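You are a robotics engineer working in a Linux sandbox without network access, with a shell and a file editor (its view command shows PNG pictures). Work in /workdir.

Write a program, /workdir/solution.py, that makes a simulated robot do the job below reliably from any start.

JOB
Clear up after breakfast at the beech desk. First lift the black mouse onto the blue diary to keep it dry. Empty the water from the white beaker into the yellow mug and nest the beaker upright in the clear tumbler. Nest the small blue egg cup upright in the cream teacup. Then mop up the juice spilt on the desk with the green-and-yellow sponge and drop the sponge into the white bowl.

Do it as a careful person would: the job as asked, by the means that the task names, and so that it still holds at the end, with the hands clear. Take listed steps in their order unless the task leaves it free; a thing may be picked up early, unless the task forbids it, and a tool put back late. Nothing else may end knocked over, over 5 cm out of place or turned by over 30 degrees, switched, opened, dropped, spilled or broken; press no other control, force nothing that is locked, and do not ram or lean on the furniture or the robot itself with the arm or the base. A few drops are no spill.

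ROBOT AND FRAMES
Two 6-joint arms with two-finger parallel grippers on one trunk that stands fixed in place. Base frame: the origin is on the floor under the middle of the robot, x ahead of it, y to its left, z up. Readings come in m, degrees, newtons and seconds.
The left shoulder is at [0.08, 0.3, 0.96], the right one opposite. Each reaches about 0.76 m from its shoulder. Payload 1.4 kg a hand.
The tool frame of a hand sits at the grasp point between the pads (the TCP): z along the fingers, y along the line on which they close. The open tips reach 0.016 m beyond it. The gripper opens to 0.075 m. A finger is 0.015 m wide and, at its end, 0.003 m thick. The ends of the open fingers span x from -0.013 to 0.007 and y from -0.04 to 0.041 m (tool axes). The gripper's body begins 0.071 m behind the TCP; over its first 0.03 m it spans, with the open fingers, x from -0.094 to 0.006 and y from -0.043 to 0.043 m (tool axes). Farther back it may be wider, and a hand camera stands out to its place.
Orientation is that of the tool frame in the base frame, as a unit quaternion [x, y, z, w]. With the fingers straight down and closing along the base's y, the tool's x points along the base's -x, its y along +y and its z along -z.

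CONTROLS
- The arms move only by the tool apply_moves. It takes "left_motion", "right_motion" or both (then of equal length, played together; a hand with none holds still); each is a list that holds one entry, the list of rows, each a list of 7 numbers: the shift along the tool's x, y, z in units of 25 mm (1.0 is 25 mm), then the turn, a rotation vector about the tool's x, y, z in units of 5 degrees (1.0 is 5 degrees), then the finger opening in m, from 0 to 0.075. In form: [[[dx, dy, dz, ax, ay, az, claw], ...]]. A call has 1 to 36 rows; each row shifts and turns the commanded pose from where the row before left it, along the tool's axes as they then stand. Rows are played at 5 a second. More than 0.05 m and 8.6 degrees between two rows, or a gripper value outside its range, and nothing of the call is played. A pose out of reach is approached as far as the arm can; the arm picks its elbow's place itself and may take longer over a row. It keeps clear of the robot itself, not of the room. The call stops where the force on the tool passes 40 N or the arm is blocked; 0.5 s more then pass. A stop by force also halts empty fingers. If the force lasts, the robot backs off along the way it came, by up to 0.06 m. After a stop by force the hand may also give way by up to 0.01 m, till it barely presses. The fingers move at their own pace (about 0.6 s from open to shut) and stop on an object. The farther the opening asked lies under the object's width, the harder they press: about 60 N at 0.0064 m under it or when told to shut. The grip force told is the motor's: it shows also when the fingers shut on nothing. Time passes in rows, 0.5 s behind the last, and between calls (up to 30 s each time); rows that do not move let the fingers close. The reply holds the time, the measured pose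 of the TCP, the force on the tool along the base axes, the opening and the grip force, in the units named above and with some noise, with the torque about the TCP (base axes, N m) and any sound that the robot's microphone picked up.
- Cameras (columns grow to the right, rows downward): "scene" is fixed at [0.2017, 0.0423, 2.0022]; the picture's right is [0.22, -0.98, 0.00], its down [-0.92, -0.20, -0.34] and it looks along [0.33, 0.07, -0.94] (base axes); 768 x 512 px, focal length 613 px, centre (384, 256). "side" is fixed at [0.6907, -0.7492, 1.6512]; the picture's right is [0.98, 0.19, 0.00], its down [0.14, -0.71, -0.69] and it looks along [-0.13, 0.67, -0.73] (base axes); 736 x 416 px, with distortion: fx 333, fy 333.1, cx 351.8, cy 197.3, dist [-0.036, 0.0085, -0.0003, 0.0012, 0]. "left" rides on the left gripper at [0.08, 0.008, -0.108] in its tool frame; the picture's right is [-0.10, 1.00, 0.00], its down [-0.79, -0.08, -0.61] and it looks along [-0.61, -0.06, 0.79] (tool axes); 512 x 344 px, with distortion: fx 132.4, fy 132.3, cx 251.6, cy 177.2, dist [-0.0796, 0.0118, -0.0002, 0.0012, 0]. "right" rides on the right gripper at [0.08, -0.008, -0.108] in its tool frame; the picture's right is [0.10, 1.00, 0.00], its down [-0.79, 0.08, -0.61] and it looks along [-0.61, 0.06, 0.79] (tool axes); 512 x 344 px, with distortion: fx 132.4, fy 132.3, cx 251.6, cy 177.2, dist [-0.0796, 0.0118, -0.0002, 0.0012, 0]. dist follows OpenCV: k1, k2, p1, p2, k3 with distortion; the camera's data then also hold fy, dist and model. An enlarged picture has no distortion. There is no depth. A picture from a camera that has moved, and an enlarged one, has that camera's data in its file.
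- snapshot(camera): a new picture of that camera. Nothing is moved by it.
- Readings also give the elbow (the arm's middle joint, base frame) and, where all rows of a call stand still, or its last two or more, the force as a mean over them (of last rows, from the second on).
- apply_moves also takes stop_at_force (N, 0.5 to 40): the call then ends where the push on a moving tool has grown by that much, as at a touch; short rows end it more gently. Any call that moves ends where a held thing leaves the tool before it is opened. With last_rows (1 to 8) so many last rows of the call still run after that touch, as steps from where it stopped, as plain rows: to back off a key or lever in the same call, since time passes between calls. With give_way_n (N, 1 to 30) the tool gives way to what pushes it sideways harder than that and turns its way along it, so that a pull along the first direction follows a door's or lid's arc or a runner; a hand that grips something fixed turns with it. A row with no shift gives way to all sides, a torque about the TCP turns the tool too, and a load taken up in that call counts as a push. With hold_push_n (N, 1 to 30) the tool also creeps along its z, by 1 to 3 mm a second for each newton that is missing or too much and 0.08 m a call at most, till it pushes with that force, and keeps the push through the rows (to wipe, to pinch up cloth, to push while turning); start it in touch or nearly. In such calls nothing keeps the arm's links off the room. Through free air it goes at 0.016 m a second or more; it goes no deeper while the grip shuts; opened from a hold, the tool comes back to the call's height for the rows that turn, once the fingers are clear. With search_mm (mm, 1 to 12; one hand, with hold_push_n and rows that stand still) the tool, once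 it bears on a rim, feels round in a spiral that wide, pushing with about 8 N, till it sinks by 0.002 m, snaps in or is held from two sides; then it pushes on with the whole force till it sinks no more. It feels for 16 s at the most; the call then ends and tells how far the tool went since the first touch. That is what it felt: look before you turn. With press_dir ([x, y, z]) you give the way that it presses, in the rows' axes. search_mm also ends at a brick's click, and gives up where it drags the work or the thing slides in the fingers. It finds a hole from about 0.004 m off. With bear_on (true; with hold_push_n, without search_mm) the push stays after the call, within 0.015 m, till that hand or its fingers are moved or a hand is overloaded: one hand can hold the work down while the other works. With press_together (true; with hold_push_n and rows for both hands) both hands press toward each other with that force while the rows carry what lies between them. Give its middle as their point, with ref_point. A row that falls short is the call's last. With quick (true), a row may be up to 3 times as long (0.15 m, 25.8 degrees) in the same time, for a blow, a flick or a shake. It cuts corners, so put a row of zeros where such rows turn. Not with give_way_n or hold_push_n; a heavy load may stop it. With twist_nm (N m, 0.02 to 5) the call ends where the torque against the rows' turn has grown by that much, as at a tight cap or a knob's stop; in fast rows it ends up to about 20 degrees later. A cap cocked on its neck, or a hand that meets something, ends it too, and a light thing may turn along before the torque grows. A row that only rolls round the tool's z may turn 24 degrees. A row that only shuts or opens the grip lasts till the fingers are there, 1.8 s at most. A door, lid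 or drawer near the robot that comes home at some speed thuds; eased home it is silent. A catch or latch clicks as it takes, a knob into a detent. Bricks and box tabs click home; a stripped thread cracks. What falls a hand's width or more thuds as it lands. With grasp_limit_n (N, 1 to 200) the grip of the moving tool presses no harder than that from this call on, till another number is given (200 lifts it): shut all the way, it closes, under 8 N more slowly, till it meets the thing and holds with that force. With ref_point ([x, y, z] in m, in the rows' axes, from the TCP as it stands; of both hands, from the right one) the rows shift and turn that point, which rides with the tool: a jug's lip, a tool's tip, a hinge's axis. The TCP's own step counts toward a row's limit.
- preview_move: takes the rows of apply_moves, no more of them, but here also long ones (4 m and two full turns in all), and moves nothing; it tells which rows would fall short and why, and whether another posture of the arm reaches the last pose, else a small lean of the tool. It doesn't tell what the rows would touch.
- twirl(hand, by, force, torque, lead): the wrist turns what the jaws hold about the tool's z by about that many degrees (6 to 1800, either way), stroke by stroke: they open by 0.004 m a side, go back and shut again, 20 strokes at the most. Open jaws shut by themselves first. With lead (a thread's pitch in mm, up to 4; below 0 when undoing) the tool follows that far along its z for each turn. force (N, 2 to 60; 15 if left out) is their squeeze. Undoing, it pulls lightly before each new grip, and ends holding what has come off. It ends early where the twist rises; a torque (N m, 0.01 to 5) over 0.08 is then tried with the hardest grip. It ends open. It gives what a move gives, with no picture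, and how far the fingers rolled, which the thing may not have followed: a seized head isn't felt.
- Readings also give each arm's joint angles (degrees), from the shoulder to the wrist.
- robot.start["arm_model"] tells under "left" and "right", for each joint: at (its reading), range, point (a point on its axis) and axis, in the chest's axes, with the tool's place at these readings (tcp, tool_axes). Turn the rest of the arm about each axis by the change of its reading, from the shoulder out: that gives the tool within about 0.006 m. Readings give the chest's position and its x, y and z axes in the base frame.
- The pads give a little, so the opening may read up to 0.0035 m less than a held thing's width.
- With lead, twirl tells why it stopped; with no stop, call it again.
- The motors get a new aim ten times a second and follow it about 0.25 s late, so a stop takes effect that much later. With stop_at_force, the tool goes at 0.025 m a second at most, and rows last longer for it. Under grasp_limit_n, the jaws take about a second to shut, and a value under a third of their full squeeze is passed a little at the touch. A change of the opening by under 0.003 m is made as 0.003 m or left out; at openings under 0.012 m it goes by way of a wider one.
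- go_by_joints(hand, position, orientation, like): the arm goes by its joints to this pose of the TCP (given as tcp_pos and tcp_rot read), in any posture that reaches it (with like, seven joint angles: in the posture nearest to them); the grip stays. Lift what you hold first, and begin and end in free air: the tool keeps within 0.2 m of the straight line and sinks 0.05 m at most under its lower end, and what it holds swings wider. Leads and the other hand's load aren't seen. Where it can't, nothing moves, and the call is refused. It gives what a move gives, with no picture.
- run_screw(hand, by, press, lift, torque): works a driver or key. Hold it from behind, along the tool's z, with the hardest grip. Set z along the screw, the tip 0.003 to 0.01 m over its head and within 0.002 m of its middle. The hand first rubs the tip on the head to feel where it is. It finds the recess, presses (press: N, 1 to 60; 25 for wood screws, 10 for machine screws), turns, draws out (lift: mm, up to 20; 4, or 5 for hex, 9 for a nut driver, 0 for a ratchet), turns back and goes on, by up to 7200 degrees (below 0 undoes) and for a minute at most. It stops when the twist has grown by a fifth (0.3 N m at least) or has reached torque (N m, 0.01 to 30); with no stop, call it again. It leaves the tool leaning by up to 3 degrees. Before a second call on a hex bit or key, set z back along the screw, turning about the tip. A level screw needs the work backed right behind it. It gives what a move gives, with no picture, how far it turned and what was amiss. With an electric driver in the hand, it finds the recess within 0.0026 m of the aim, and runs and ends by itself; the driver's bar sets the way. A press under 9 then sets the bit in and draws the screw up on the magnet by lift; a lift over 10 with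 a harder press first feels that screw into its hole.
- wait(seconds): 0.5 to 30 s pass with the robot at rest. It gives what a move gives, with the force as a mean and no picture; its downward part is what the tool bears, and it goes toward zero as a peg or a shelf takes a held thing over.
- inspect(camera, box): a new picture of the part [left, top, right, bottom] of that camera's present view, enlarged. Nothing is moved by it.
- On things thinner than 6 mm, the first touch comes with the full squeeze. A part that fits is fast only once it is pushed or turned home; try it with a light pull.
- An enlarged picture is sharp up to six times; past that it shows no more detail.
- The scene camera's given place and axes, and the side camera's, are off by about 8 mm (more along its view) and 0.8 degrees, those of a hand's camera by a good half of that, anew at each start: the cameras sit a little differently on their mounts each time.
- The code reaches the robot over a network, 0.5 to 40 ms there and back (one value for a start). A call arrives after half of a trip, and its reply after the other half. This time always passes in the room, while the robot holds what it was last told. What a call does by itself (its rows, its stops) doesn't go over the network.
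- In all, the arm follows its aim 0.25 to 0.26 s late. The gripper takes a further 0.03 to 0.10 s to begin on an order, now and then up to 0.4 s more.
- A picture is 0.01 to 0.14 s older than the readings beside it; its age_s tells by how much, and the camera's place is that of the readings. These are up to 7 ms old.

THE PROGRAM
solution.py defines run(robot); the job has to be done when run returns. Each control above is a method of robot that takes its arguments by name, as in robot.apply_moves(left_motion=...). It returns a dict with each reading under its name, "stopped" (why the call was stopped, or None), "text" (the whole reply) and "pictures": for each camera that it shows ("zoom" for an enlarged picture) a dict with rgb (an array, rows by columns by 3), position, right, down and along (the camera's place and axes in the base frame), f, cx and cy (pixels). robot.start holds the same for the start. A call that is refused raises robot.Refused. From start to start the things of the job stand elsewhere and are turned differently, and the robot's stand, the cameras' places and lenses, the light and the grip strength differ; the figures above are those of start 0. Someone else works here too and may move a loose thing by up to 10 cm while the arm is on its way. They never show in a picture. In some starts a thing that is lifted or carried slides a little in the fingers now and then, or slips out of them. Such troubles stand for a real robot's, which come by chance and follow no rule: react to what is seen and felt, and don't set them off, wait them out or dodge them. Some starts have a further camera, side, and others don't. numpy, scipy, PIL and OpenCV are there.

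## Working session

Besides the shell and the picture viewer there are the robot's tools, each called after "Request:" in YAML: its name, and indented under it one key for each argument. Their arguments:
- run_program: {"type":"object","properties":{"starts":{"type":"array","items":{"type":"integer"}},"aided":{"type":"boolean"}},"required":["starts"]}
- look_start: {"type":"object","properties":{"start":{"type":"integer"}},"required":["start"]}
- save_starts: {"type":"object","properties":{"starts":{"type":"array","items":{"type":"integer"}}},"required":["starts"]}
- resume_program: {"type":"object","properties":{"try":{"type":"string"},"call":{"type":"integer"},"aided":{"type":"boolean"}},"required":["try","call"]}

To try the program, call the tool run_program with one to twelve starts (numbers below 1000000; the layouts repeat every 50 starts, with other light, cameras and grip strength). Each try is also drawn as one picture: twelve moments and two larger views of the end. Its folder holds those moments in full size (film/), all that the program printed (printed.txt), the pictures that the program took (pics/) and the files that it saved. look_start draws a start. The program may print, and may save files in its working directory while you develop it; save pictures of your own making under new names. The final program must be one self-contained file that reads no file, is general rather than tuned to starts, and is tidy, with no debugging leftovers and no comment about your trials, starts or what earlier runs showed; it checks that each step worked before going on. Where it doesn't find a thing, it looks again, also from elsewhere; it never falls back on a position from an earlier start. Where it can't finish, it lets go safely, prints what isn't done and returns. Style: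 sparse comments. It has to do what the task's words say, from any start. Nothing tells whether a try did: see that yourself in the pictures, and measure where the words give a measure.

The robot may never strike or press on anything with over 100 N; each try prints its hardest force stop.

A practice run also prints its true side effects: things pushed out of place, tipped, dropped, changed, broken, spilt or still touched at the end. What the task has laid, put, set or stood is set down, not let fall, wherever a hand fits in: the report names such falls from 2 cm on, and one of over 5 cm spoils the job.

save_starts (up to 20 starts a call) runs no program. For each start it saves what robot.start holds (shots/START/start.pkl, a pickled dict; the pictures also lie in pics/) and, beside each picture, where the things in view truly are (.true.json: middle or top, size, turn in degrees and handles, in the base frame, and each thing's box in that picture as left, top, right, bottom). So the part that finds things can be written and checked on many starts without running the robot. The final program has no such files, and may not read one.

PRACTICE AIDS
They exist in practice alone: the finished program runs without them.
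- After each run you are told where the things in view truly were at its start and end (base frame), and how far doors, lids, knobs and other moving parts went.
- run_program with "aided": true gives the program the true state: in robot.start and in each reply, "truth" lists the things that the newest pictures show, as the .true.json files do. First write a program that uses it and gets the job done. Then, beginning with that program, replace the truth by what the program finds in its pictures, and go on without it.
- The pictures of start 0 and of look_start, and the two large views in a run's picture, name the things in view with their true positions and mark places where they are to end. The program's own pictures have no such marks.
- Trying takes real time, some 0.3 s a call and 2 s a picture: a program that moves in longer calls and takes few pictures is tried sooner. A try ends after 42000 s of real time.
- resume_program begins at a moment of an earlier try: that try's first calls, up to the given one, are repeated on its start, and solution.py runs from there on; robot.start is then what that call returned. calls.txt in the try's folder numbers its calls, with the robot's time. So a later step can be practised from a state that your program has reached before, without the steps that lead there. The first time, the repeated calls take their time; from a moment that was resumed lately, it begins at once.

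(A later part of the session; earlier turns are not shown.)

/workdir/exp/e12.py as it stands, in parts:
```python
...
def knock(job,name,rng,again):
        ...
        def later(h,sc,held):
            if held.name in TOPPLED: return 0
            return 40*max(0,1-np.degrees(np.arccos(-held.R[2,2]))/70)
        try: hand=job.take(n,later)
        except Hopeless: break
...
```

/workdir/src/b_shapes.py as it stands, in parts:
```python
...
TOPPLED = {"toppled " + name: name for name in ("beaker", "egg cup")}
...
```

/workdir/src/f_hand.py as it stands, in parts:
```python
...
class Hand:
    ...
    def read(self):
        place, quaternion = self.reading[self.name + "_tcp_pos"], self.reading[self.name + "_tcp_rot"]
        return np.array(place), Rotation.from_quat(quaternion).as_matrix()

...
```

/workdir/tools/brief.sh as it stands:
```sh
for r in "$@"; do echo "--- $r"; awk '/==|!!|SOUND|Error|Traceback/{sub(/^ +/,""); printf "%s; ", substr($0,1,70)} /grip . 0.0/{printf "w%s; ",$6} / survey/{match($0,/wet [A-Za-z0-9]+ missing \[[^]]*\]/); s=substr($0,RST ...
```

```bash
cd /workdir && python3 - <<'E'
s=open('exp/e12.py').read()
s=s.replace("""            if held.name in TOPPLED: return 0
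""","""            if held.name in TOPPLED: return 0
            if (h.name=='left')!=(name=='beaker'): return 60
""")
open('exp/e12.py','w').write(s)
E
python3 build.py exp/e12.py; cat src/f_hand.py
```

```text
# ---------------------------------------------------------------- moving a hand

PLAY = np.array([0.24, 0.72, 0.38, 0.3, 0.28, 0.22])
STRETCH_RATE = 0.5
SAFE_SLIDE = with_toppled({"mouse": 0.014, "beaker": 0.011, "egg cup": 0.011, "sponge": 0.018})
WIDE_BOX, FINGER_BOX = [60, 0, 450, 262], [165, 130, 345, 250]


class Offsets:
    """Kalman filter of how far the hands truly lie from their readings, in the overhead picture's frame.

    The state holds that frame's own shift, turn and stretch, and for each arm the joints' offsets,
    their sag, the tool's offset and a rest that holds only near the last look.
    """

    FRAME = [0.015, 0.015, 0.001, 0.012, 0.003, 0.003, 0.002]
    JOINTS = [0.5, 1.4, 1.6, 2.0, 1.2, 1.4]
    SAG = [1.5, 1.5, 0.4]
    TOOL = [0.0015] * 3 + [0.006] * 3
    REST = [0.002] * 3 + [0.01] * 3

    def __init__(self):
        spreads = np.array(self.FRAME + 2 * (self.JOINTS + self.SAG + self.TOOL + self.REST))
        self.mean, self.cov = 0 * spreads, np.diag(spreads ** 2)
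        self.last = {}

    def block(self, hand):
        first = 7 if hand.name == "left" else 28
        return np.r_[:7, first:first + 21]

    def features(self, hand, q):
        p, R, places, axes = hand.chain.forward(q)
        joints = np.radians(np.concatenate([np.cross(axes, p[..., None, :] - places), axes], -1)).swapaxes(-1, -2)
        H = np.zeros(joints.shape[:-1] + (28,))
        x, y = p[..., 0] - 0.6, p[..., 1]
        H[..., :3, :3] = np.eye(3)
        H[..., 0, 3], H[..., 1, 3], H[..., 5, 3] = -y, x, 1
        H[..., 0, 4], H[..., 1, 5], H[..., 0, 6], H[..., 1, 6] = x, y, y, x
        H[..., 7:13] = joints
        lever = norm((places[..., 4, :] - hand.chain.base)[..., :2]) - 0.45
        load = np.stack([lever, lever, norm(R[..., :2, 2]) - 0.6], -1)
        H[..., 13:16] = joints[..., 1:4] * load[..., None, :]
        H[..., :3, 16:19] = H[..., 3:, 19:22] = R
        H[..., 22:] = np.eye(6)
        return H

    def at(self, hand, q):
        return self.features(hand, q) @ self.mean[self.block(hand)]

    def fade(self, hand, q):
        """Forgets the rest as the arm goes elsewhere. Returns the covariance of the offset there."""
        block = self.block(hand)
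        keep, rest = 0.8 * np.exp(-norm(q - self.last.get(hand.name, q)) / 25), block[-6:]
        self.last[hand.name] = q
        self.mean[rest] *= keep
        self.cov[rest] *= keep
        self.cov[:, rest] *= keep
        self.cov[rest, rest] += (1 - keep ** 2) * np.square(self.REST)
        H = self.features(hand, q)
        return H @ self.cov[np.ix_(block, block)] @ H.T

    def learn(self, hand, q, change, left):
        block, H = self.block(hand), self.features(hand, q)
        before = H @ self.cov[np.ix_(block, block)] @ H.T
        gain = self.cov[:, block] @ H.T @ np.linalg.inv(before)
        self.mean += gain @ change
        self.cov += gain @ (left - before) @ gain.T


def between(a, b, t):
    """Poses on the straight way from a to b."""
    t = np.asarray(t)[..., None]
    return a[0] + t * (b[0] - a[0]), a[1] @ turn(t * turn_of(a[1].T @ b[1]))


def way_length(a, b):
    """Length of the way between two poses, a turn counted by the arc of the hand's edge."""
    return float(max(norm(b[0] - a[0]), 0.3 * norm(turn_of(a[1].T @ b[1]))))


def listed(p, R):
    """The shape of an array of poses, and their places and axes as plain lists."""
    shape = np.broadcast_shapes(p.shape[:-1], R.shape[:-2])
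    return shape, np.broadcast_to(p, shape + (3,)).reshape(-1, 3), np.broadcast_to(R, shape + (3, 3)).reshape(-1, 3, 3)


def surface_points(name):
    if name in PROFILES:
        profile = [point for part in PROFILES[name] for point in part]
        radii, heights = np.array(sorted(profile, key=lambda point: point[1])).T
        z = np.linspace(0, heights.max(), 7)
        return lathe(zip(np.interp(z, heights, radii), z), 12)
    points = np.concatenate(PIECES[name])
    return points[np.linspace(0, len(points) - 1, 67).astype(int)]


class Hand:
    """One arm. Its poses are true ones, as far as the looks have shown, not the motors' readings.

    aim holds the commanded joints, rest where friction leaves them, and bias what the readings show beyond that.
    """

    def __init__(self, robot, name, offsets):
        self.robot, self.name, self.offsets = robot, name, offsets
        self.side = 1 if name == "left" else -1
        self.chain = Chain(robot.start, name)
        self.reading = robot.start
        self.opening = min(self.width, OPEN)
        self.mount = self.held = self.held_width = self.first_held = None
        self.restart()

    def restart(self):
        self.aim = self.rest = self.q
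        self.bias, self.gain = np.zeros(6), 1.0

    @property
    def width(self):
        return float(self.reading[self.name + "_width"])

    @property
    def read(self):
        place, quaternion = self.reading[self.name + "_tcp_pos"], self.reading[self.name + "_tcp_rot"]
        return np.array(place), Rotation.from_quat(quaternion).as_matrix()

    @property
    def q(self):
        return self.chain.inverse(*self.read)[0]

    @property
    def pose(self):
        (p, R), offset = self.read, self.offsets.at(self, self.q)
        return p + offset[:3], turn(offset[3:]) @ R

    def carried(self, pose=None):
        p, R = pose or self.pose
        return self.held.moved(p + R @ self.held.p, R @ self.held.R)

    def carried_at(self, pose):
        thing = self.carried(pose)
        return thing.p, thing.R

    def has_slid(self):
        """Whether the held thing has slid so far toward the fingertips that the hold is unsafe."""
        first, now = (held.p @ held.R[:, 2] for held in (self.first_held, self.held))
        return first - now > SAFE_SLIDE[self.held.name]

    def outward(self, p):
        return bearing(p - self.chain.base)

    def joints(self, p, R, bias=0.0):
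        """Joints that bring the hand to true poses, and the degrees they have to spare."""
        shape, p, R = listed(p, R)
        q, spare = self.chain.inverse(p, R)
        near = spare > -12
        for _ in range(2 if near.any() else 0):
            offset = self.offsets.at(self, q[near]) + bias
            q[near], spare[near] = self.chain.inverse(p[near] - offset[:, :3], turn(-offset[:, 3:]) @ R[near])
        return q.reshape(shape + (6,)), spare.reshape(shape)

    def room(self, scene, p, R, width, held=None, touch=(), hollow=()):
        """For each pose, how far the fingers, the rest of the hand and its load keep from everything.

        The fingers may touch what is named in touch.
        """
        balls, fingers = hand_points(width, self.side)
        points = p[:, None] + balls[:, :3] @ R.swapaxes(1, 2)
        ends = np.minimum(scene.gaps(points[:, :fingers], touch, hollow), 2 * scene.desk_gaps(points[:, :fingers]))
        body = np.minimum(scene.gaps(points[:, fingers:], (), hollow), scene.desk_gaps(points[:, fingers:]))
        rooms = [(ends - balls[:fingers, 3]).min(1), (body - balls[fingers:, 3]).min(1), np.ones(len(p))]
        if held:
            load = p[:, None] + (surface_points(held.name) @ held.R.T + held.p) @ R.swapaxes(1, 2)
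            rooms[2] = np.minimum(scene.gaps(load, touch, hollow), scene.desk_gaps(load)).min(1)
        return np.array(rooms)

    def strain(self, scene, p, R, width, held=None, touch=(), hollow=(), wanted=(0.012, 0.025, 0.012)):
        """The cost of poses: it grows as room or reach gets scarce, and is huge where there is none."""
        shape, p, R = listed(p, R)
        spare = self.joints(p, R)[1]
        cost = np.where(spare < 0, NO * (1 - spare), 4 * ramp(spare, 7, 0) ** 2)
        ok = spare >= 0
        if ok.any():
            rooms = self.room(scene, p[ok], R[ok], width, held, touch, hollow)
            lack = np.maximum(1 - rooms / np.array(wanted)[:, None], 0)
            cost[ok] += np.sum(np.where(lack > 1, NO * lack, 8 * lack ** 3), 0)
        return cost.reshape(shape)

    def play(self, aims, **options):
        """Commands these joints, one row for each."""
        places, axes = self.chain.forward(np.array([self.aim, *aims]))[:2]
        rows = []
        for a, b in zip(zip(places, axes), zip(places[1:], axes[1:])):
            rotation = turn_of(a[1].T @ b[1])
            count = int(max(norm(b[0] - a[0]) / 0.049, np.degrees(norm(rotation)) / 8.5)) + 1
            for R in between(a, b, np.arange(count) / count)[1]:
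                rows.append([*((b[0] - a[0]) @ R / 0.025 / count), *(np.degrees(rotation) / 5 / count), self.opening])
        for first in range(0, len(rows), 36):
            motion = {self.name + "_motion": [np.array(rows[first:first + 36]).tolist()]}
            self.reading = self.robot.apply_moves(**motion, **options)
            if self.reading["stopped"] or "out of reach" in self.reading["text"]:
                self.restart()
                if "left the tool" in (self.reading["stopped"] or ""):
                    self.held = None
                raise Trouble("the %s hand was stopped: %s" % (self.name, self.reading["stopped"] or "out of reach"))
        for self.aim in aims:
            self.rest = np.clip(self.rest, self.aim - PLAY, self.aim + PLAY)
        if self.held and self.width < 0.55 * self.held_width:
            raise Trouble("the %s has slipped out" % self.held.name)

    def way(self, poses, speed):
        """Joints, one set for each row, along the poses. It starts and ends gently, and is slow near full stretch."""
        (p, R), offset = self.chain.forward(self.rest)[:2], self.offsets.at(self, self.rest) + self.bias
        poses = [(p + offset[:3], turn(offset[3:]) @ R), *poses]
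        legs = [between(a, b, np.arange(1, 21) / 20) for a, b in zip(poses, poses[1:])]
        q = self.joints(*(np.concatenate(part) for part in zip(*legs)), self.bias)[0]
        q = np.r_[[self.rest], np.clip(q, self.chain.low + PLAY, self.chain.high - PLAY)]
        seconds = np.repeat([way_length(a, b) / 20 / speed for a, b in zip(poses, poses[1:])], 20)
        stretch = 1 / np.sin(np.radians(q[:, 2] / 2))
        clock = np.r_[0, np.cumsum(np.maximum(seconds, np.abs(np.diff(stretch)) / STRETCH_RATE) + 1e-6)] / 0.2
        ease = min(clock[-1], 3)
        count = max(int(np.ceil(clock[-1] + ease)), 3)
        pace = np.minimum(np.minimum(np.arange(1, count + 1), np.arange(count, 0, -1)), ease + 1)
        return np.stack([np.interp(np.cumsum(pace) / pace.sum() * clock[-1], clock, joint) for joint in q.T], 1)

    def move(self, *poses, speed=0.15, pressing=False):
        """Goes through the poses, with the joints' play taken up ahead."""
        lead, before, aims = self.aim - self.rest, self.rest, []
        for q in self.way(poses, speed):
            lead = np.clip(lead + np.clip(8 * (q - before), -PLAY, PLAY), -PLAY, PLAY)
            aims.append(q + lead)
            before = q
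        self.play(aims)
        if not pressing:
            (p, R), (read_p, read_R) = self.chain.forward(self.rest)[:2], self.read
            news = np.r_[read_p - p, turn_of(read_R @ R.T)] - self.bias
            self.bias = self.bias + news * (0.8 if norm(news[:3]) > 0.009 else self.gain)
            self.gain = max(self.gain / (1 + self.gain), 0.35)

    def rise(self, height, speed=0.1):
        p, R = self.pose
        self.move((p + UP * height, R), speed=speed)

    def grip(self, opening, **options):
        """Moves the fingers, with the joints eased so that the hand does not creep meanwhile."""
        self.play([(self.aim + self.rest) / 2, self.rest])
        self.opening, self.gain = float(np.clip(opening, 0, OPEN)), 0.6
        self.play([self.rest] * 2, **options)

    def lowest(self, R, held):
        """How far the hand and its load reach below the TCP."""
        balls = hand_points(OPEN, self.side)[0]
        points = np.r_[balls[:, :3], surface_points(held.name) @ held.R.T + held.p] if held else balls[:, :3]
        return float(np.max(-points @ R[2]))

    def swing(self, a, b):
        """Poses on the way from a to b that turns each joint evenly."""
        first, last = (self.chain.inverse(*pose)[0] for pose in (a, b))
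        return list(zip(*self.chain.forward(np.linspace(first, last, 7)[1:-1])[:2]))

    def route(self, scene, start, goal, width, held=None, margin=0.02):
        """The cheapest of several ways over the things between two poses, and its cost."""
        best = None, np.inf
        over_all = DESK + 0.115 + max(self.lowest(start[1], held), self.lowest(goal[1], held))
        heights = 0, *(z for z in DESK + np.arange(0.08, 0.27, 0.02) if z >= min(start[0][2], goal[0][2]))
        for by_joints, height, back in itertools.product((False, True), heights, (0, 0.04, 0.09)):
            if by_joints and best[1] < NO and len(best[0]) == 3:
                break
            first, last = ((p + UP * max(height - p[2], 0) - back * level(self.outward(p)), R)
                           for p, R in (start, goal))
            poses = [start, first, *(self.swing(first, last) if by_joints else ()), last, goal]
            lengths = [way_length(a, b) for a, b in zip(poses, poses[1:])]
            low = ramp(over_all - min(p[2] for p, _ in poses[1:-1]), 0, 0.06)
            cost = 8 * sum(lengths) + 25 * sum(lengths[1:-1]) * low
            if cost > best[1]:
                continue
            counts = [int(length / 0.02) + 1 for length in lengths]
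            legs = [between(a, b, (np.arange(n) + 0.5) / n)
                    for a, b, n in zip(poses, poses[1:], counts) if way_length(a, b) > 1e-4]
            if legs:
                p, R = (np.concatenate(part) for part in zip(*legs))
                cost += 0.4 * self.strain(scene, p, R, width, held, wanted=(margin, margin + 0.01, margin)).sum()
                if held:
                    # A load is kept over the desk.
                    cost += ramp((p + R @ held.p - scene.edge[0]) @ scene.edge[1], 0.035, -0.005).sum()
            if cost < best[1]:
                best = poses[1:], cost
        return best

    def free_route(self, scene, goal, must=False):
        poses, cost = self.route(scene, self.pose, goal, self.width, self.held)
        if cost > NO and not must:
            raise Trouble("no free way for the %s hand" % self.name)
        return poses

    def travel(self, scene, goal, speed, must=False):
        self.move(*self.free_route(scene, goal, must), speed=speed)
```

Request:
run_program:
  starts: [0,3,5,9,13,18,21,92]
  aided: true

```text
start 0: the program ran to its end; ended at 292 s after 244 calls; force stops 0; side effects: none; picture: runs/031_start0/film.png
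truly, at the start (base frame, m): computer mouse middle [0.678, -0.3, 0.81], turned 85.0 degrees; diary middle [0.575, -0.437, 0.8], turned 2.0 degrees; tape water cup middle [0.577, 0.125, 0.835], turned -91.0 degrees; mug middle [0.588, -0.018, 0.837], turned -29.0 degrees; tumbler middle [0.696, 0.198, 0.836], turned -40.0 degrees; egg cup middle [0.543, -0.268, 0.821], turned 97.0 degrees; teacup middle [0.631, -0.166, 0.821], turned -174.0 degrees; sponge middle [0.731, 0.357, 0.806]; cereal bowl middle [0.598, 0.549, 0.824], turned -69.0 degrees; audio lead middle [0.776, -0.351, 0.792]; keyboard minus key middle [0.801, -0.183, 0.82], slid to -0.0 (shut 0.0, open 0.002); keyboard plus key middle [0.801, -0.143, 0.82], slid to -0.0 (shut 0.0, open 0.002); keyboard key y middle [0.818, 0.166, 0.817], slid to -0.0 (shut 0.0, open 0.002)
truly, at the end (base frame, m): computer mouse middle [0.678, -0.3, 0.81], turned 85.0 degrees; diary middle [0.575, -0.437, 0.8], turned 2.0 degrees; tape water cup middle [0.699, 0.198, 0.847], turned -83.0 degrees; mug middle [0.588, -0.018, 0.837], turned -29.0 degrees; tumbler middle [0.696, 0.198, 0.836], turned -40.0 degrees; egg cup middle [0.543, -0.268, 0.821], turned 97.0 degrees; teacup middle [0.631, -0.166, 0.821], turned -174.0 degrees; sponge middle [0.731, 0.357, 0.806]; cereal bowl middle [0.598, 0.549, 0.824], turned -69.0 degrees
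truly, parts that move: keyboard minus key slides from 0 (shut) to 2 (open) mm: -0 at the start, -0 to -0 on the way, -0 at the end; keyboard plus key slides from 0 (shut) to 2 (open) mm: -0 at the start, -0 to -0 on the way, -0 at the end; keyboard key y slides from 0 (shut) to 2 (open) mm: -0 at the start, -0 to -0 on the way, -0 at the end; keyboard key x slides from 0 (shut) to 2 (open) mm: -0 at the start, -0 to -0 on the way, -0 at the end; keyboard key c slides from 0 (shut) to 2 (open) mm: -0 at the start, -0 to -0 on the way, -0 at the end; keyboard space key slides from 0 (shut) to 2 (open) mm: -0 at the start, -0 to -0 on the way, -0 at the end; keyboard key a slides from 0 (shut) to 2 (open) mm: -0 at the start, -0 to -0 on the way, -0 at the end; keyboard key s slides from 0 (shut) to 2 (open) mm: -0 at the start, -0 to -0 on the way, -0 at the end
beaker None
sim 291 real 3181

start 3: the program ran to its end; ended at 337 s after 310 calls; force stops 0; side effects: egg cup tipped; picture: runs/031_start3/film.png
truly, at the start (base frame, m): computer mouse middle [0.624, -0.343, 0.81], turned -115.0 degrees; diary middle [0.525, -0.487, 0.8], turned 2.0 degrees; tape water cup middle [0.592, 0.051, 0.835], turned 147.0 degrees; mug middle [0.574, -0.064, 0.837], turned -176.0 degrees; tumbler middle [0.57, 0.16, 0.836], turned -90.0 degrees; egg cup middle [0.512, -0.35, 0.821], turned -5.0 degrees; teacup middle [0.594, -0.19, 0.821], turned 42.0 degrees; sponge middle [0.682, 0.253, 0.806]; cereal bowl middle [0.544, 0.432, 0.824], turned 95.0 degrees; audio lead middle [0.726, -0.401, 0.792]; keyboard minus key middle [0.751, -0.233, 0.82], slid to -0.0 (shut 0.0, open 0.002); keyboard plus key middle [0.751, -0.193, 0.82], slid to -0.0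 (shut 0.0, open 0.002); keyboard right key middle [0.779, -0.233, 0.82], slid to -0.0 (shut 0.0, open 0.002); keyboard left key middle [0.779, -0.193, 0.82], slid to -0.0 (shut 0.0, open 0.002); memory stick dock middle [0.76, 0.48, 0.802], turned -90.0 degrees; keyboard key y middle [0.768, 0.116, 0.817], slid to -0.0 (shut 0.0, open 0.002)
truly, at the end (base frame, m): computer mouse middle [0.625, -0.344, 0.81], turned -115.0 degrees; diary middle [0.525, -0.487, 0.8], turned 2.0 degrees; tape water cup middle [0.592, 0.051, 0.835], turned 147.0 degrees; mug middle [0.574, -0.064, 0.837], turned -176.0 degrees; tumbler middle [0.57, 0.16, 0.836], turned -90.0 degrees; egg cup middle [0.506, -0.275, 0.812], turned 150.0 degrees; teacup middle [0.594, -0.19, 0.821], turned 42.0 degrees; sponge middle [0.682, 0.253, 0.806]; cereal bowl middle [0.544, 0.432, 0.824], turned 95.0 degrees
truly, parts that move: keyboard minus key slides from 0 (shut) to 2 (open) mm: -0 at the start, -0 to -0 on the way, -0 at the end; keyboard plus key slides from 0 (shut) to 2 (open) mm: -0 at the start, -0 to -0 on the way, -0 at the end; keyboard right key slides from 0 (shut) to 2 (open) mm: -0 at the start, -0 to -0 on the way, -0 at the end; keyboard left key slides from 0 (shut) to 2 (open) mm: -0 at the start, -0 to -0 on the way, -0 at the end; keyboard key y slides from 0 (shut) to 2 (open) mm: -0 at the start, -0 to -0 on the way, -0 at the end; keyboard down key slides from 0 (shut) to 2 (open) mm: -0 at the start, -0 to -0 on the way, -0 at the end; keyboard up key slides from 0 (shut) to 2 (open) mm: -0 at the start, -0 to -0 on the way, -0 at the end; keyboard key x slides from 0 (shut) to 2 (open) mm: -0 at the start, -0 to -0 on the way, -0 at the end
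egg cup the fingers missed the egg cup
sim 334 real 3073

start 5: the program ran to its end; ended at 196 s after 198 calls; force stops 0; side effects: egg cup tipped; picture: runs/031_start5/film.png
truly, at the start (base frame, m): computer mouse middle [0.641, -0.241, 0.81], turned 104.0 degrees; diary middle [0.525, -0.387, 0.8], turned 2.0 degrees; tape water cup middle [0.662, 0.197, 0.835], turned 115.0 degrees; mug middle [0.557, 0.037, 0.837], turned 26.0 degrees; tumbler middle [0.51, 0.187, 0.836], turned -104.0 degrees; egg cup middle [0.484, -0.203, 0.821], turned -83.0 degrees; teacup middle [0.598, -0.112, 0.821], turned 92.0 degrees; sponge middle [0.649, 0.361, 0.806]; cereal bowl middle [0.554, 0.546, 0.824], turned -114.0 degrees; audio lead middle [0.726, -0.301, 0.792]; keyboard key y middle [0.768, 0.216, 0.817], slid to -0.0 (shut 0.0, open 0.002); keyboard space key middle [0.743, 0.132, 0.818], slid to -0.0 (shut 0.0, open 0.002); keyboard key x middle [0.768, 0.196, 0.817], slid to -0.0 (shut 0.0, open 0.002); keyboard minus key middle [0.751, -0.133, 0.82], slid to -0.0 (shut 0.0, open 0.002); keyboard key c middle [0.768, 0.177, 0.818], slid to -0.0 (shut 0.0, open 0.002); keyboard key v middle [0.768, 0.157, 0.818], slid to -0.0 (shut 0.0, open 0.002)
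truly, at the end (base frame, m): computer mouse middle [0.641, -0.241, 0.81], turned 104.0 degrees; diary middle [0.525, -0.387, 0.8], turned 2.0 degrees; tape water cup middle [0.662, 0.197, 0.835], turned 115.0 degrees; mug middle [0.557, 0.037, 0.837], turned 26.0 degrees; tumbler middle [0.51, 0.187, 0.836], turned -104.0 degrees; egg cup middle [0.499, -0.238, 0.813], turned 6.0 degrees; teacup middle [0.598, -0.112, 0.821], turned 92.0 degrees; sponge middle [0.649, 0.361, 0.806]; cereal bowl middle [0.554, 0.546, 0.824], turned -114.0 degrees; audio lead middle [0.726, -0.301, 0.792]
truly, parts that move: keyboard key y slides from 0 (shut) to 2 (open) mm: -0 at the start, -0 to -0 on the way, -0 at the end; keyboard space key slides from 0 (shut) to 2 (open) mm: -0 at the start, -0 to -0 on the way, -0 at the end; keyboard key x slides from 0 (shut) to 2 (open) mm: -0 at the start, -0 to -0 on the way, -0 at the end; keyboard minus key slides from 0 (shut) to 2 (open) mm: -0 at the start, -0 to -0 on the way, -0 at the end; keyboard key c slides from 0 (shut) to 2 (open) mm: -0 at the start, -0 to -0 on the way, -0 at the end; keyboard key v slides from 0 (shut) to 2 (open) mm: -0 at the start, -0 to -0 on the way, -0 at the end; keyboard plus key slides from 0 (shut) to 2 (open) mm: -0 at the start, -0 to -0 on the way, -0 at the end; keyboard right key slides from 0 (shut) to 2 (open) mm: -0 at the start, -0 to -0 on the way, -0 at the end
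egg cup the fingers missed the egg cup
sim 193 real 1866

start 9: the program ran to its end; ended at 283 s after 231 calls; force stops 0; side effects: egg cup tipped; egg cup on the floor; picture: runs/031_start9/film.png
truly, at the start (base frame, m): computer mouse middle [0.63, -0.404, 0.81], turned 173.0 degrees; diary middle [0.525, -0.537, 0.8], turned 2.0 degrees; tape water cup middle [0.665, -0.049, 0.835], turned -93.0 degrees; mug middle [0.55, -0.07, 0.837], turned 34.0 degrees; tumbler middle [0.52, 0.076, 0.836], turned -170.0 degrees; egg cup middle [0.512, -0.393, 0.821], turned -168.0 degrees; teacup middle [0.545, -0.254, 0.821], turned -156.0 degrees; sponge middle [0.676, 0.224, 0.806]; cereal bowl middle [0.641, 0.468, 0.824], turned -94.0 degrees; amplifier middle [0.634, 0.54, 0.696], turned -90.0 degrees; memory stick dock middle [0.76, 0.43, 0.802], turned -90.0 degrees; desk pedestal first drawer middle [0.619, 0.522, 0.579], slid to 0.0 (shut 0.0, open 0.296); keyboard key y middle [0.768, 0.066, 0.817], slid to -0.0 (shut 0.0, open 0.002)
truly, at the end (base frame, m): computer mouse middle [0.63, -0.404, 0.81], turned 173.0 degrees; diary middle [0.525, -0.537, 0.8], turned 2.0 degrees; tape water cup middle [0.665, -0.049, 0.835], turned -93.0 degrees; mug middle [0.55, -0.07, 0.837], turned 34.0 degrees; tumbler middle [0.52, 0.076, 0.836], turned -170.0 degrees; egg cup middle [-0.014, -1.001, 0.023], turned 91.0 degrees; teacup middle [0.545, -0.254, 0.821], turned -156.0 degrees; sponge middle [0.676, 0.224, 0.806]; cereal bowl middle [0.641, 0.468, 0.824], turned -94.0 degrees
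truly, parts that move: desk pedestal first drawer slides from 0 (shut) to 296 (open) mm: 0 at the start, 0 to 0 on the way, 0 at the end; keyboard key y slides from 0 (shut) to 2 (open) mm: -0 at the start, -0 to -0 on the way, -0 at the end; keyboard key x slides from 0 (shut) to 2 (open) mm: -0 at the start, -0 to -0 on the way, -0 at the end; keyboard key a slides from 0 (shut) to 2 (open) mm: -0 at the start, -0 to -0 on the way, -0 at the end; keyboard key c slides from 0 (shut) to 2 (open) mm: -0 at the start, -0 to -0 on the way, -0 at the end; keyboard key s slides from 0 (shut) to 2 (open) mm: -0 at the start, -0 to -0 on the way, -0 at the end; keyboard minus key slides from 0 (shut) to 2 (open) mm: -0 at the start, -0 to -0 on the way, -0 at the end; keyboard plus key slides from 0 (shut) to 2 (open) mm: -0 at the start, -0 to -0 on the way, -0 at the end
egg cup the egg cup is not to be seen
sim 281 real 2377

start 13: the program ran to its end; ended at 270 s after 253 calls; force stops 0; side effects: egg cup tipped; picture: runs/031_start13/film.png
truly, at the start (base frame, m): computer mouse middle [0.633, -0.243, 0.81], turned -100.0 degrees; diary middle [0.525, -0.387, 0.8], turned 2.0 degrees; tape water cup middle [0.531, 0.123, 0.835], turned 146.0 degrees; mug middle [0.629, 0.01, 0.837], turned 172.0 degrees; tumbler middle [0.562, 0.239, 0.836], turned -69.0 degrees; egg cup middle [0.482, -0.233, 0.821], turned 15.0 degrees; teacup middle [0.633, -0.121, 0.821], turned 101.0 degrees; sponge middle [0.633, 0.392, 0.806]; cereal bowl middle [0.558, 0.562, 0.824], turned 47.0 degrees; audio lead middle [0.726, -0.301, 0.792]; keyboard key y middle [0.768, 0.216, 0.817], slid to -0.0 (shut 0.0, open 0.002); keyboard space key middle [0.743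, 0.132, 0.818], slid to -0.0 (shut 0.0, open 0.002); keyboard key x middle [0.768, 0.196, 0.817], slid to -0.0 (shut 0.0, open 0.002); keyboard minus key middle [0.751, -0.133, 0.82], slid to -0.0 (shut 0.0, open 0.002); keyboard key c middle [0.768, 0.177, 0.818], slid to -0.0 (shut 0.0, open 0.002); keyboard key v middle [0.768, 0.157, 0.818], slid to -0.0 (shut 0.0, open 0.002)
truly, at the end (base frame, m): computer mouse middle [0.633, -0.243, 0.81], turned -100.0 degrees; diary middle [0.525, -0.387, 0.8], turned 2.0 degrees; tape water cup middle [0.531, 0.123, 0.835], turned 146.0 degrees; mug middle [0.629, 0.01, 0.837], turned 172.0 degrees; tumbler middle [0.562, 0.239, 0.836], turned -69.0 degrees; egg cup middle [0.484, -0.113, 0.812], turned -165.0 degrees; teacup middle [0.633, -0.121, 0.821], turned 101.0 degrees; sponge middle [0.633, 0.392, 0.806]; cereal bowl middle [0.558, 0.562, 0.824], turned 47.0 degrees
truly, parts that move: keyboard key y slides from 0 (shut) to 2 (open) mm: -0 at the start, -0 to -0 on the way, -0 at the end; keyboard space key slides from 0 (shut) to 2 (open) mm: -0 at the start, -0 to -0 on the way, -0 at the end; keyboard key x slides from 0 (shut) to 2 (open) mm: -0 at the start, -0 to -0 on the way, -0 at the end; keyboard minus key slides from 0 (shut) to 2 (open) mm: -0 at the start, -0 to -0 on the way, -0 at the end; keyboard key c slides from 0 (shut) to 2 (open) mm: -0 at the start, -0 to -0 on the way, -0 at the end; keyboard key v slides from 0 (shut) to 2 (open) mm: -0 at the start, -0 to -0 on the way, -0 at the end; keyboard plus key slides from 0 (shut) to 2 (open) mm: -0 at the start, -0 to -0 on the way, -0 at the end; keyboard right key slides from 0 (shut) to 2 (open) mm: -0 at the start, -0 to -0 on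 the way, -0 at the end
egg cup the fingers missed the egg cup
sim 267 real 2468

start 18: the program ran to its end; ended at 293 s after 245 calls; force stops 0; side effects: none; picture: runs/031_start18/film.png
truly, at the start (base frame, m): computer mouse middle [0.64, -0.31, 0.81], turned -90.0 degrees; diary middle [0.525, -0.437, 0.8], turned 2.0 degrees; tape water cup middle [0.615, 0.116, 0.835], turned 1.0 degrees; mug middle [0.615, -0.024, 0.837], turned 177.0 degrees; tumbler middle [0.626, 0.211, 0.836], turned -174.0 degrees; egg cup middle [0.519, -0.329, 0.821], turned -76.0 degrees; teacup middle [0.53, -0.179, 0.821], turned 7.0 degrees; sponge middle [0.694, 0.388, 0.806]; cereal bowl middle [0.522, 0.492, 0.824], turned 9.0 degrees; audio lead middle [0.726, -0.351, 0.792]; keyboard minus key middle [0.751, -0.183, 0.82], slid to -0.0 (shut 0.0, open 0.002); keyboard plus key middle [0.751, -0.143, 0.82], slid to -0.0 (shut 0.0, open 0.002); keyboard key y middle [0.768, 0.166, 0.817], slid to -0.0 (shut 0.0, open 0.002); keyboard key x middle [0.768, 0.146, 0.817], slid to -0.0 (shut 0.0, open 0.002); keyboard right key middle [0.779, -0.183, 0.82], slid to -0.0 (shut 0.0, open 0.002); keyboard space key middle [0.743, 0.082, 0.818], slid to -0.0 (shut 0.0, open 0.002)
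truly, at the end (base frame, m): computer mouse middle [0.64, -0.31, 0.81], turned -90.0 degrees; diary middle [0.525, -0.437, 0.8], turned 2.0 degrees; tape water cup middle [0.629, 0.212, 0.847], turned 138.0 degrees; mug middle [0.615, -0.024, 0.837], turned 177.0 degrees; tumbler middle [0.626, 0.211, 0.836], turned -174.0 degrees; egg cup middle [0.519, -0.329, 0.821], turned -76.0 degrees; teacup middle [0.53, -0.179, 0.821], turned 7.0 degrees; sponge middle [0.694, 0.388, 0.806]; cereal bowl middle [0.522, 0.492, 0.824], turned 9.0 degrees
truly, parts that move: keyboard minus key slides from 0 (shut) to 2 (open) mm: -0 at the start, -0 to -0 on the way, -0 at the end; keyboard plus key slides from 0 (shut) to 2 (open) mm: -0 at the start, -0 to -0 on the way, -0 at the end; keyboard key y slides from 0 (shut) to 2 (open) mm: -0 at the start, -0 to -0 on the way, -0 at the end; keyboard key x slides from 0 (shut) to 2 (open) mm: -0 at the start, -0 to -0 on the way, -0 at the end; keyboard right key slides from 0 (shut) to 2 (open) mm: -0 at the start, -0 to -0 on the way, -0 at the end; keyboard space key slides from 0 (shut) to 2 (open) mm: -0 at the start, -0 to -0 on the way, -0 at the end; keyboard left key slides from 0 (shut) to 2 (open) mm: -0 at the start, -0 to -0 on the way, -0 at the end; keyboard down key slides from 0 (shut) to 2 (open) mm: -0 at the start, -0 to -0 on the way, -0 at the end
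beaker None
sim 293 real 3169

start 21: the program ran to its end; ended at 193 s after 196 calls; force stops 0; side effects: egg cup tipped; picture: runs/031_start21/film.png
truly, at the start (base frame, m): computer mouse middle [0.608, -0.302, 0.81], turned 36.0 degrees; diary middle [0.525, -0.437, 0.8], turned 2.0 degrees; tape water cup middle [0.598, 0.116, 0.835], turned 84.0 degrees; mug middle [0.563, -0.022, 0.837], turned -7.0 degrees; tumbler middle [0.499, 0.162, 0.836], turned -161.0 degrees; egg cup middle [0.505, -0.259, 0.821], turned -98.0 degrees; teacup middle [0.55, -0.149, 0.821], turned 163.0 degrees; sponge middle [0.675, 0.342, 0.806]; cereal bowl middle [0.561, 0.471, 0.824], turned 88.0 degrees; audio lead middle [0.726, -0.351, 0.792]; keyboard minus key middle [0.751, -0.183, 0.82], slid to -0.0 (shut 0.0, open 0.002); keyboard plus key middle [0.751, -0.143, 0.82], slid to -0.0 (shut 0.0, open 0.002); keyboard key y middle [0.768, 0.166, 0.817], slid to -0.0 (shut 0.0, open 0.002); keyboard right key middle [0.779, -0.183, 0.82], slid to -0.0 (shut 0.0, open 0.002); keyboard key x middle [0.768, 0.146, 0.817], slid to -0.0 (shut 0.0, open 0.002); keyboard space key middle [0.743, 0.082, 0.818], slid to -0.0 (shut 0.0, open 0.002)
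truly, at the end (base frame, m): computer mouse middle [0.608, -0.302, 0.81], turned 36.0 degrees; diary middle [0.525, -0.439, 0.8], turned 2.0 degrees; tape water cup middle [0.598, 0.116, 0.835], turned 84.0 degrees; mug middle [0.563, -0.022, 0.837], turned -7.0 degrees; tumbler middle [0.499, 0.162, 0.836], turned -161.0 degrees; egg cup middle [0.519, -0.349, 0.813], turned -139.0 degrees; teacup middle [0.55, -0.149, 0.821], turned 163.0 degrees; sponge middle [0.675, 0.342, 0.806]; cereal bowl middle [0.561, 0.471, 0.824], turned 88.0 degrees
truly, parts that move: keyboard minus key slides from 0 (shut) to 2 (open) mm: -0 at the start, -0 to -0 on the way, -0 at the end; keyboard plus key slides from 0 (shut) to 2 (open) mm: -0 at the start, -0 to -0 on the way, -0 at the end; keyboard key y slides from 0 (shut) to 2 (open) mm: -0 at the start, -0 to -0 on the way, -0 at the end; keyboard right key slides from 0 (shut) to 2 (open) mm: -0 at the start, -0 to -0 on the way, -0 at the end; keyboard key x slides from 0 (shut) to 2 (open) mm: -0 at the start, -0 to -0 on the way, -0 at the end; keyboard space key slides from 0 (shut) to 2 (open) mm: -0 at the start, -0 to -0 on the way, -0 at the end; keyboard left key slides from 0 (shut) to 2 (open) mm: -0 at the start, -0 to -0 on the way, -0 at the end; keyboard down key slides from 0 (shut) to 2 (open) mm: -0 at the start, -0 to -0 on the way, -0 at the end
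egg cup the egg cup is not where it was
sim 190 real 1838

start 92: the program ran to its end; ended at 302 s after 245 calls; force stops 0; side effects: none; picture: runs/031_start92/film.png
truly, at the start (base frame, m): computer mouse middle [0.677, -0.307, 0.81], turned -74.0 degrees; diary middle [0.575, -0.437, 0.8], turned 2.0 degrees; tape water cup middle [0.562, 0.134, 0.835], turned -32.0 degrees; mug middle [0.572, -0.029, 0.837], turned -75.0 degrees; tumbler middle [0.708, 0.202, 0.836], turned -173.0 degrees; egg cup middle [0.535, -0.242, 0.821], turned 48.0 degrees; teacup middle [0.678, -0.168, 0.821], turned -94.0 degrees; sponge middle [0.743, 0.332, 0.806]; cereal bowl middle [0.597, 0.482, 0.824], turned -63.0 degrees; audio lead middle [0.776, -0.351, 0.792]; keyboard minus key middle [0.801, -0.183, 0.82], slid to -0.0 (shut 0.0, open 0.002); keyboard plus key middle [0.801, -0.143, 0.82], slid to -0.0 (shut 0.0, open 0.002); keyboard key y middle [0.818, 0.166, 0.817], slid to -0.0 (shut 0.0, open 0.002)
truly, at the end (base frame, m): computer mouse middle [0.677, -0.307, 0.81], turned -74.0 degrees; diary middle [0.575, -0.437, 0.8], turned 2.0 degrees; tape water cup middle [0.71, 0.201, 0.847], turned -17.0 degrees; mug middle [0.572, -0.029, 0.837], turned -75.0 degrees; tumbler middle [0.708, 0.202, 0.836], turned -173.0 degrees; egg cup middle [0.535, -0.242, 0.821], turned 48.0 degrees; teacup middle [0.678, -0.168, 0.821], turned -94.0 degrees; sponge middle [0.743, 0.332, 0.806]; cereal bowl middle [0.597, 0.482, 0.824], turned -63.0 degrees
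truly, parts that move: keyboard minus key slides from 0 (shut) to 2 (open) mm: -0 at the start, -0 to -0 on the way, -0 at the end; keyboard plus key slides from 0 (shut) to 2 (open) mm: -0 at the start, -0 to -0 on the way, -0 at the end; keyboard key y slides from 0 (shut) to 2 (open) mm: -0 at the start, -0 to -0 on the way, -0 at the end; keyboard key x slides from 0 (shut) to 2 (open) mm: -0 at the start, -0 to -0 on the way, -0 at the end; keyboard key c slides from 0 (shut) to 2 (open) mm: -0 at the start, -0 to -0 on the way, -0 at the end; keyboard space key slides from 0 (shut) to 2 (open) mm: -0 at the start, -0 to -0 on the way, -0 at the end; keyboard key a slides from 0 (shut) to 2 (open) mm: -0 at the start, -0 to -0 on the way, -0 at the end; keyboard key s slides from 0 (shut) to 2 (open) mm: -0 at the start, -0 to -0 on the way, -0 at the end
beaker None
sim 302 real 3219
```

```bash
cd /workdir && sh tools/brief.sh runs/031_* | cut -c1-700
```

```text
--- runs/031_start0
0.0 kind beaker; [s001 wet 941]
22.8 grasp left beaker; w62.7; 36.9 pour left ; 69.7 set_aside left ; 69.7 put left spot; [s016 wet 869]
85.9 grasp left beaker; w62.4; 99.2 stage left -111 [585.8 282.5 790. ] [-111.6  -11.3    0. ]; [s023 wet 869 missing ['beaker']]
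122.9 staged [('toppled beaker', array([586.3, 278.4]), -112)]; 122.9 grasp left toppled beaker; w59.8; 140.8 set_aside left ; 140.8 put left spot; [s032 wet 869]
160.1 cycle 0 UP; 160.1 grasp left beaker; w62.9; 173.4 stage left 107 [565.1 147.3 790. ] [107.   -6.1   0. ]; [s039 wet 869 missing ['beaker']]
192.3 grasp left toppled beaker; w60.8; 208.4 stage left 135 [598.2 158.9 790. ] [-45.1  34.9  -0.2]; [s048 wet 869 missing ['beaker']]
224.9 staged [('toppled beaker', array([601.2, 159. ]), 136)]; 224.9 grasp left toppled beaker; w60.6; 240.5 set_aside left ; 240.5 put left spot; [s057 wet 869]
261.1 cycle 1 UP; 261.1 grasp left beaker; w61.6; 275.8 put left tumbler; [s066 wet 869]
--- runs/031_start13
0.0 kind egg cup; [s001 wet 853]
23.8 grasp right egg cup; w48.0; 37.4 stage right 25 [ 525.5 -193.3  790. ] [25.4 14.2 -0.3]; [s012 wet 853 missing ['egg cup']]
58.0 staged [('toppled egg cup', array([ 538.1, -190.9]), 22)]; 58.0 grasp right toppled egg cup; w47.5; 74.5 set_aside right ; 74.5 put right spot; [s021 wet 853]
96.6 cycle 0 UP; 96.6 grasp right egg cup; 101.7 !! Trouble the egg cup is not where it was; [s023 wet 853]
104.7 staged []; 104.7 cycle 1 UP; 104.7 grasp right egg cup; 109.8 !! Trouble the egg cup is not where it was; [s025 wet 853]
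112.7 staged []; 112.7 cycle 2 UP; 112.7 grasp right egg cup; 117.8 !! Trouble the egg cup is not where it was; [s027 wet 853]
120.5 grasp right egg cup; 126.2 !! Trouble the egg cup is not where it was; [s029 wet 853]
128.9 grasp right egg cup; w0.0; 145.0 !! Trouble the fingers missed the egg cup; [s034 wet 853]
151.9 grasp right egg cup; w0.0; 167.9 !! Trouble the fingers missed the egg cup; [s039 wet 853]
174.8 grasp right egg cup; w0.8; 191.6 !! Trouble the fingers missed the egg cup; [s044 wet 853]
198.4 grasp right egg cup; w0.0; 214.3 !! Trouble the fingers missed the egg cup; [s049 wet 853]
221.3 grasp right egg cup; w0.0; 237.5 !! Trouble the fingers missed the egg cup; [s054 wet 853]
244.4 grasp right egg cup; w0.4; 260.1 !! Trouble the fingers missed the egg cup; [s059 wet 853]
[s060 wet 853]
--- runs/031_start18
0.0 kind beaker; [s001 wet 885]
23.6 grasp left beaker; w63.1; 35.7 pour left ; 66.5 set_aside left ; 66.5 put left spot; [s016 wet 925]
83.6 grasp left beaker; w62.6; 96.6 stage left -141 [523.8 141.6 790. ] [-141.3    0.9   -0. ]; [s025 wet 885 missing ['beaker']]
120.2 staged [('toppled beaker', array([512.9, 134.8]), -141)]; 120.2 grasp left toppled beaker; w60.9; 136.6 set_aside left ; 136.6 put left spot; [s034 wet 885]
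159.5 cycle 0 UP; 159.5 grasp left beaker; w62.4; 172.6 stage left -80 [527.9 305.2 790. ] [-80.5   8.    0.3]; [s041 wet 885 missing ['beaker']]
190.3 grasp left toppled beaker; w60.6; 207.0 stage left 97 [526.7 279.  790. ] [-82.7  15.5   0.3]; [s049 wet 885 missing ['beaker']]
227.3 staged [('toppled beaker', array([526. , 277.7]), 99)]; 227.3 grasp left toppled beaker; w61.0; 244.5 set_aside left ; 244.5 put left spot; [s058 wet 885]
265.6 cycle 1 UP; 265.6 grasp left beaker; w62.7; 278.6 put left tumbler; [s066 wet 885]
--- runs/031_start21
0.0 kind egg cup; [s001 wet 805]
23.3 grasp right egg cup; w47.4; 36.8 stage right 3 [ 526.7 -349.6  790. ] [ 2.3 12.2  0.1]; [s011 wet 805]
54.2 staged []; 54.2 cycle 0 UP; 54.2 grasp right egg cup; 60.2 !! Trouble the egg cup is not where it was; [s013 wet 805]
62.9 staged []; 62.9 cycle 1 UP; 62.9 grasp right egg cup; 68.2 !! Trouble the egg cup is not where it was; [s015 wet 805]
71.0 staged []; 71.0 cycle 2 UP; 71.0 grasp right egg cup; 76.5 !! Trouble the egg cup is not where it was; [s017 wet 805]
79.4 grasp right egg cup; 90.2 !! Trouble the egg cup is not where it was; [s022 wet 797]
95.6 grasp right egg cup; w0.0; 112.6 !! Trouble the fingers missed the egg cup; [s028 wet 793]
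120.0 grasp right egg cup; 125.3 !! Trouble the egg cup is not where it was; [s030 wet 793]
128.2 grasp right egg cup; w0.0; 143.8 !! Trouble the fingers missed the egg cup; [s035 wet 793]
151.0 grasp right egg cup; 156.6 !! Trouble the egg cup is not where it was; [s037 wet 793]
159.4 grasp right egg cup; w0.0; 175.3 !! Trouble the fingers missed the egg cup; [s042 wet 793]
182.3 grasp right egg cup; 187.4 !! Trouble the egg cup is not where it was; [s044 wet 777]
[s045 wet 777]
--- runs/031_start3
0.0 kind egg cup; [s001 wet 845]
22.9 grasp right egg cup; w48.4; 36.3 stage right -45 [ 550.7 -274.6  790. ] [-45.3  13.4   0.2]; [s011 wet 845 missing ['egg cup']]
57.7 staged [('toppled egg cup', array([ 559. , -291.7]), -53)]; 57.7 grasp right toppled egg cup; w47.6; 74.7 set_aside right ; 74.7 put right spot; [s020 wet 845 missing ['egg cup']]
92.7 grasp right toppled egg cup; w46.8; 110.4 set_aside right ; 110.4 put right spot; [s029 wet 845]
131.7 cycle 0 UP; 131.7 grasp right egg cup; w47.8; 148.0 stage right -71 [ 528.7 -330.3  790. ] [-71.3   7.2  -0. ]; [s038 wet 845 missing ['egg cup']]
169.7 grasp right toppled egg cup; w48.6; 186.7 stage right 38 [ 521.2 -296.8  790. ] [37.8 29.6  0.2]; [s047 wet 845]
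205.2 staged []; 205.2 cycle 1 UP; 205.2 grasp right egg cup; 210.2 !! Trouble the egg cup is not where it was; [s049 wet 845]
213.1 staged []; 213.1 cycle 2 UP; 213.1 grasp right egg cup; 218.2 !! Trouble the egg cup is not where it was; [s051 wet 845]
220.9 grasp right egg cup; 225.7 !! Trouble the egg cup is not where it was; [s053 wet 845]
228.5 grasp right egg cup; w0.0; 244.5 !! Trouble the fingers missed the egg cup; [s058 wet 845]
251.3 grasp right egg cup; w0.0; 267.8 !! Trouble the fingers missed the egg cup; [s063 wet 845]
274.6 grasp right egg cup; w0.3; 290.3 !! Trouble the fingers missed the egg cup; [s068 wet 845]
297.2 grasp right egg cup; 301.9 !! Trouble the egg cup is not where it was; [s070 wet 845]
304.4 grasp right egg cup; 309.5 !! Trouble the egg cup is not where it was; [s072 wet 845]
312.0 grasp right egg cup; w0.0; 327.7 !! Trouble the fingers missed the egg cup; [s077 wet 845]
[s078 wet 845]
--- runs/031_start5
0.0 kind egg cup; [s001 wet 845]
23.5 grasp right egg cup; w48.1; 36.7 stage right 96 [ 526.2 -249.7  790. ] [96.5 -0.7 -0. ]; [s011 wet 845]
56.8 staged []; 56.8 cycle 0 UP; 56.8 grasp right egg cup; 62.2 !! Trouble the egg cup is not where it was; [s013 wet 845]
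65.0 staged []; 65.0 cycle 1 UP; 65.0 grasp right egg cup; 70.5 !! Trouble the egg cup is not where it was; [s015 wet 845]
73.2 staged []; 73.2 cycle 2 UP; 73.2 grasp right egg cup; 78.2 !! Trouble the egg cup is not where it was; [s017 wet 845]
80.8 grasp right egg cup; 86.3 !! Trouble the egg cup is not where it was; [s019 wet 845]
88.8 grasp right egg cup; w0.0; 103.5 !! Trouble the fingers missed the egg cup; [s024 wet 845]
110.3 grasp right egg cup; w0.0; 125.8 !! Trouble the fingers missed the egg cup; [s029 wet 845]
132.5 grasp right egg cup; w0.0; 147.5 !! Trouble the fingers missed the egg cup; [s034 wet 845]
154.3 grasp right egg cup; 159.8 !! Trouble the egg cup is not where it was; [s036 wet 845]
162.5 grasp right egg cup; 168.3 !! Trouble the egg cup is not where it was; [s038 wet 845]
170.8 grasp right egg cup; w0.0; 186.0 !! Trouble the fingers missed the egg cup; [s043 wet 845 missing ['egg cup']]
[s044 wet 845 missing ['egg cup']]
--- runs/031_start9
0.0 kind egg cup; [s001 wet 805]
23.4 grasp right egg cup; w47.7; 37.6 stage right -68 [ 528.7 -327.   790. ] [-68.5  11.7   0.1]; [s011 wet 805 missing ['egg cup']]
56.5 staged [('toppled egg cup', array([ 530.6, -341.3]), -68)]; 56.5 grasp right toppled egg cup; w47.3; 74.8 set_aside right ; 74.8 put right spot; [s019 wet 805]
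94.9 cycle 0 UP; 94.9 grasp right egg cup; 100.9 !! Trouble the egg cup is not where it was; [s021 wet 805]
103.7 staged []; 103.7 cycle 1 UP; 103.7 grasp right egg cup; 108.6 !! Trouble the egg cup is not where it was; [s023 wet 805]
111.4 staged []; 111.4 cycle 2 UP; 111.4 grasp right egg cup; 116.3 !! Trouble the egg cup is not where it was; [s025 wet 805]
118.9 grasp right egg cup; 124.0 !! Trouble the egg cup is not where it was; [s027 wet 805]
126.6 grasp right egg cup; w0.0; 142.7 !! Trouble the fingers missed the egg cup; [s032 wet 805]
149.3 grasp right egg cup; w0.9; 165.1 !! Trouble the fingers missed the egg cup; [s037 wet 805]
171.8 grasp right egg cup; 177.1 !! Trouble the egg cup is not where it was; [s039 wet 797]
179.6 grasp right egg cup; 184.3 !! Trouble the egg cup is not where it was; [s041 wet 797]
186.9 grasp right egg cup; w0.0; 203.6 !! Trouble the fingers missed the egg cup; [s046 wet 797 missing ['egg cup']]
281.1 !! Trouble the egg cup is not to be seen; [s053 wet 797 missing ['egg cup']]
[s054 wet 793 missing ['egg cup']]
--- runs/031_start92
0.0 kind beaker; [s001 wet 829]
23.1 grasp left beaker; w63.2; 36.8 pour left ; 69.5 set_aside left ; 69.5 put left spot; [s016 wet 829]
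86.1 grasp left beaker; w62.8; 99.3 stage left 113 [592.5 130.1 790. ] [112.7  -8.7  -0. ]; [s024 wet 829 missing ['beaker']]
122.8 staged [('toppled beaker', array([588., 133.]), 112)]; 122.8 grasp left toppled beaker; w60.8; 140.4 set_aside left ; 140.4 put left spot; [s033 wet 829]
163.2 cycle 0 UP; 163.2 grasp left beaker; w61.6; 176.4 stage left 108 [575.3 155.9 790. ] [107.9 -10.5   0.1]; [s041 wet 829 missing ['beaker']]
198.3 grasp left toppled beaker; w60.4; 214.7 stage left 98 [578.6 201.7 790. ] [-82.8  33.7   0. ]; [s049 wet 829 missing ['beaker']]
234.8 staged [('toppled beaker', array([580.5, 200.2]), 98)]; 234.8 grasp left toppled beaker; w59.8; 252.1 set_aside left ; 252.1 put left spot; [s058 wet 829]
272.5 cycle 1 UP; 272.5 grasp left beaker; w62.6; 285.4 put left tumbler; [s066 wet 829]
```

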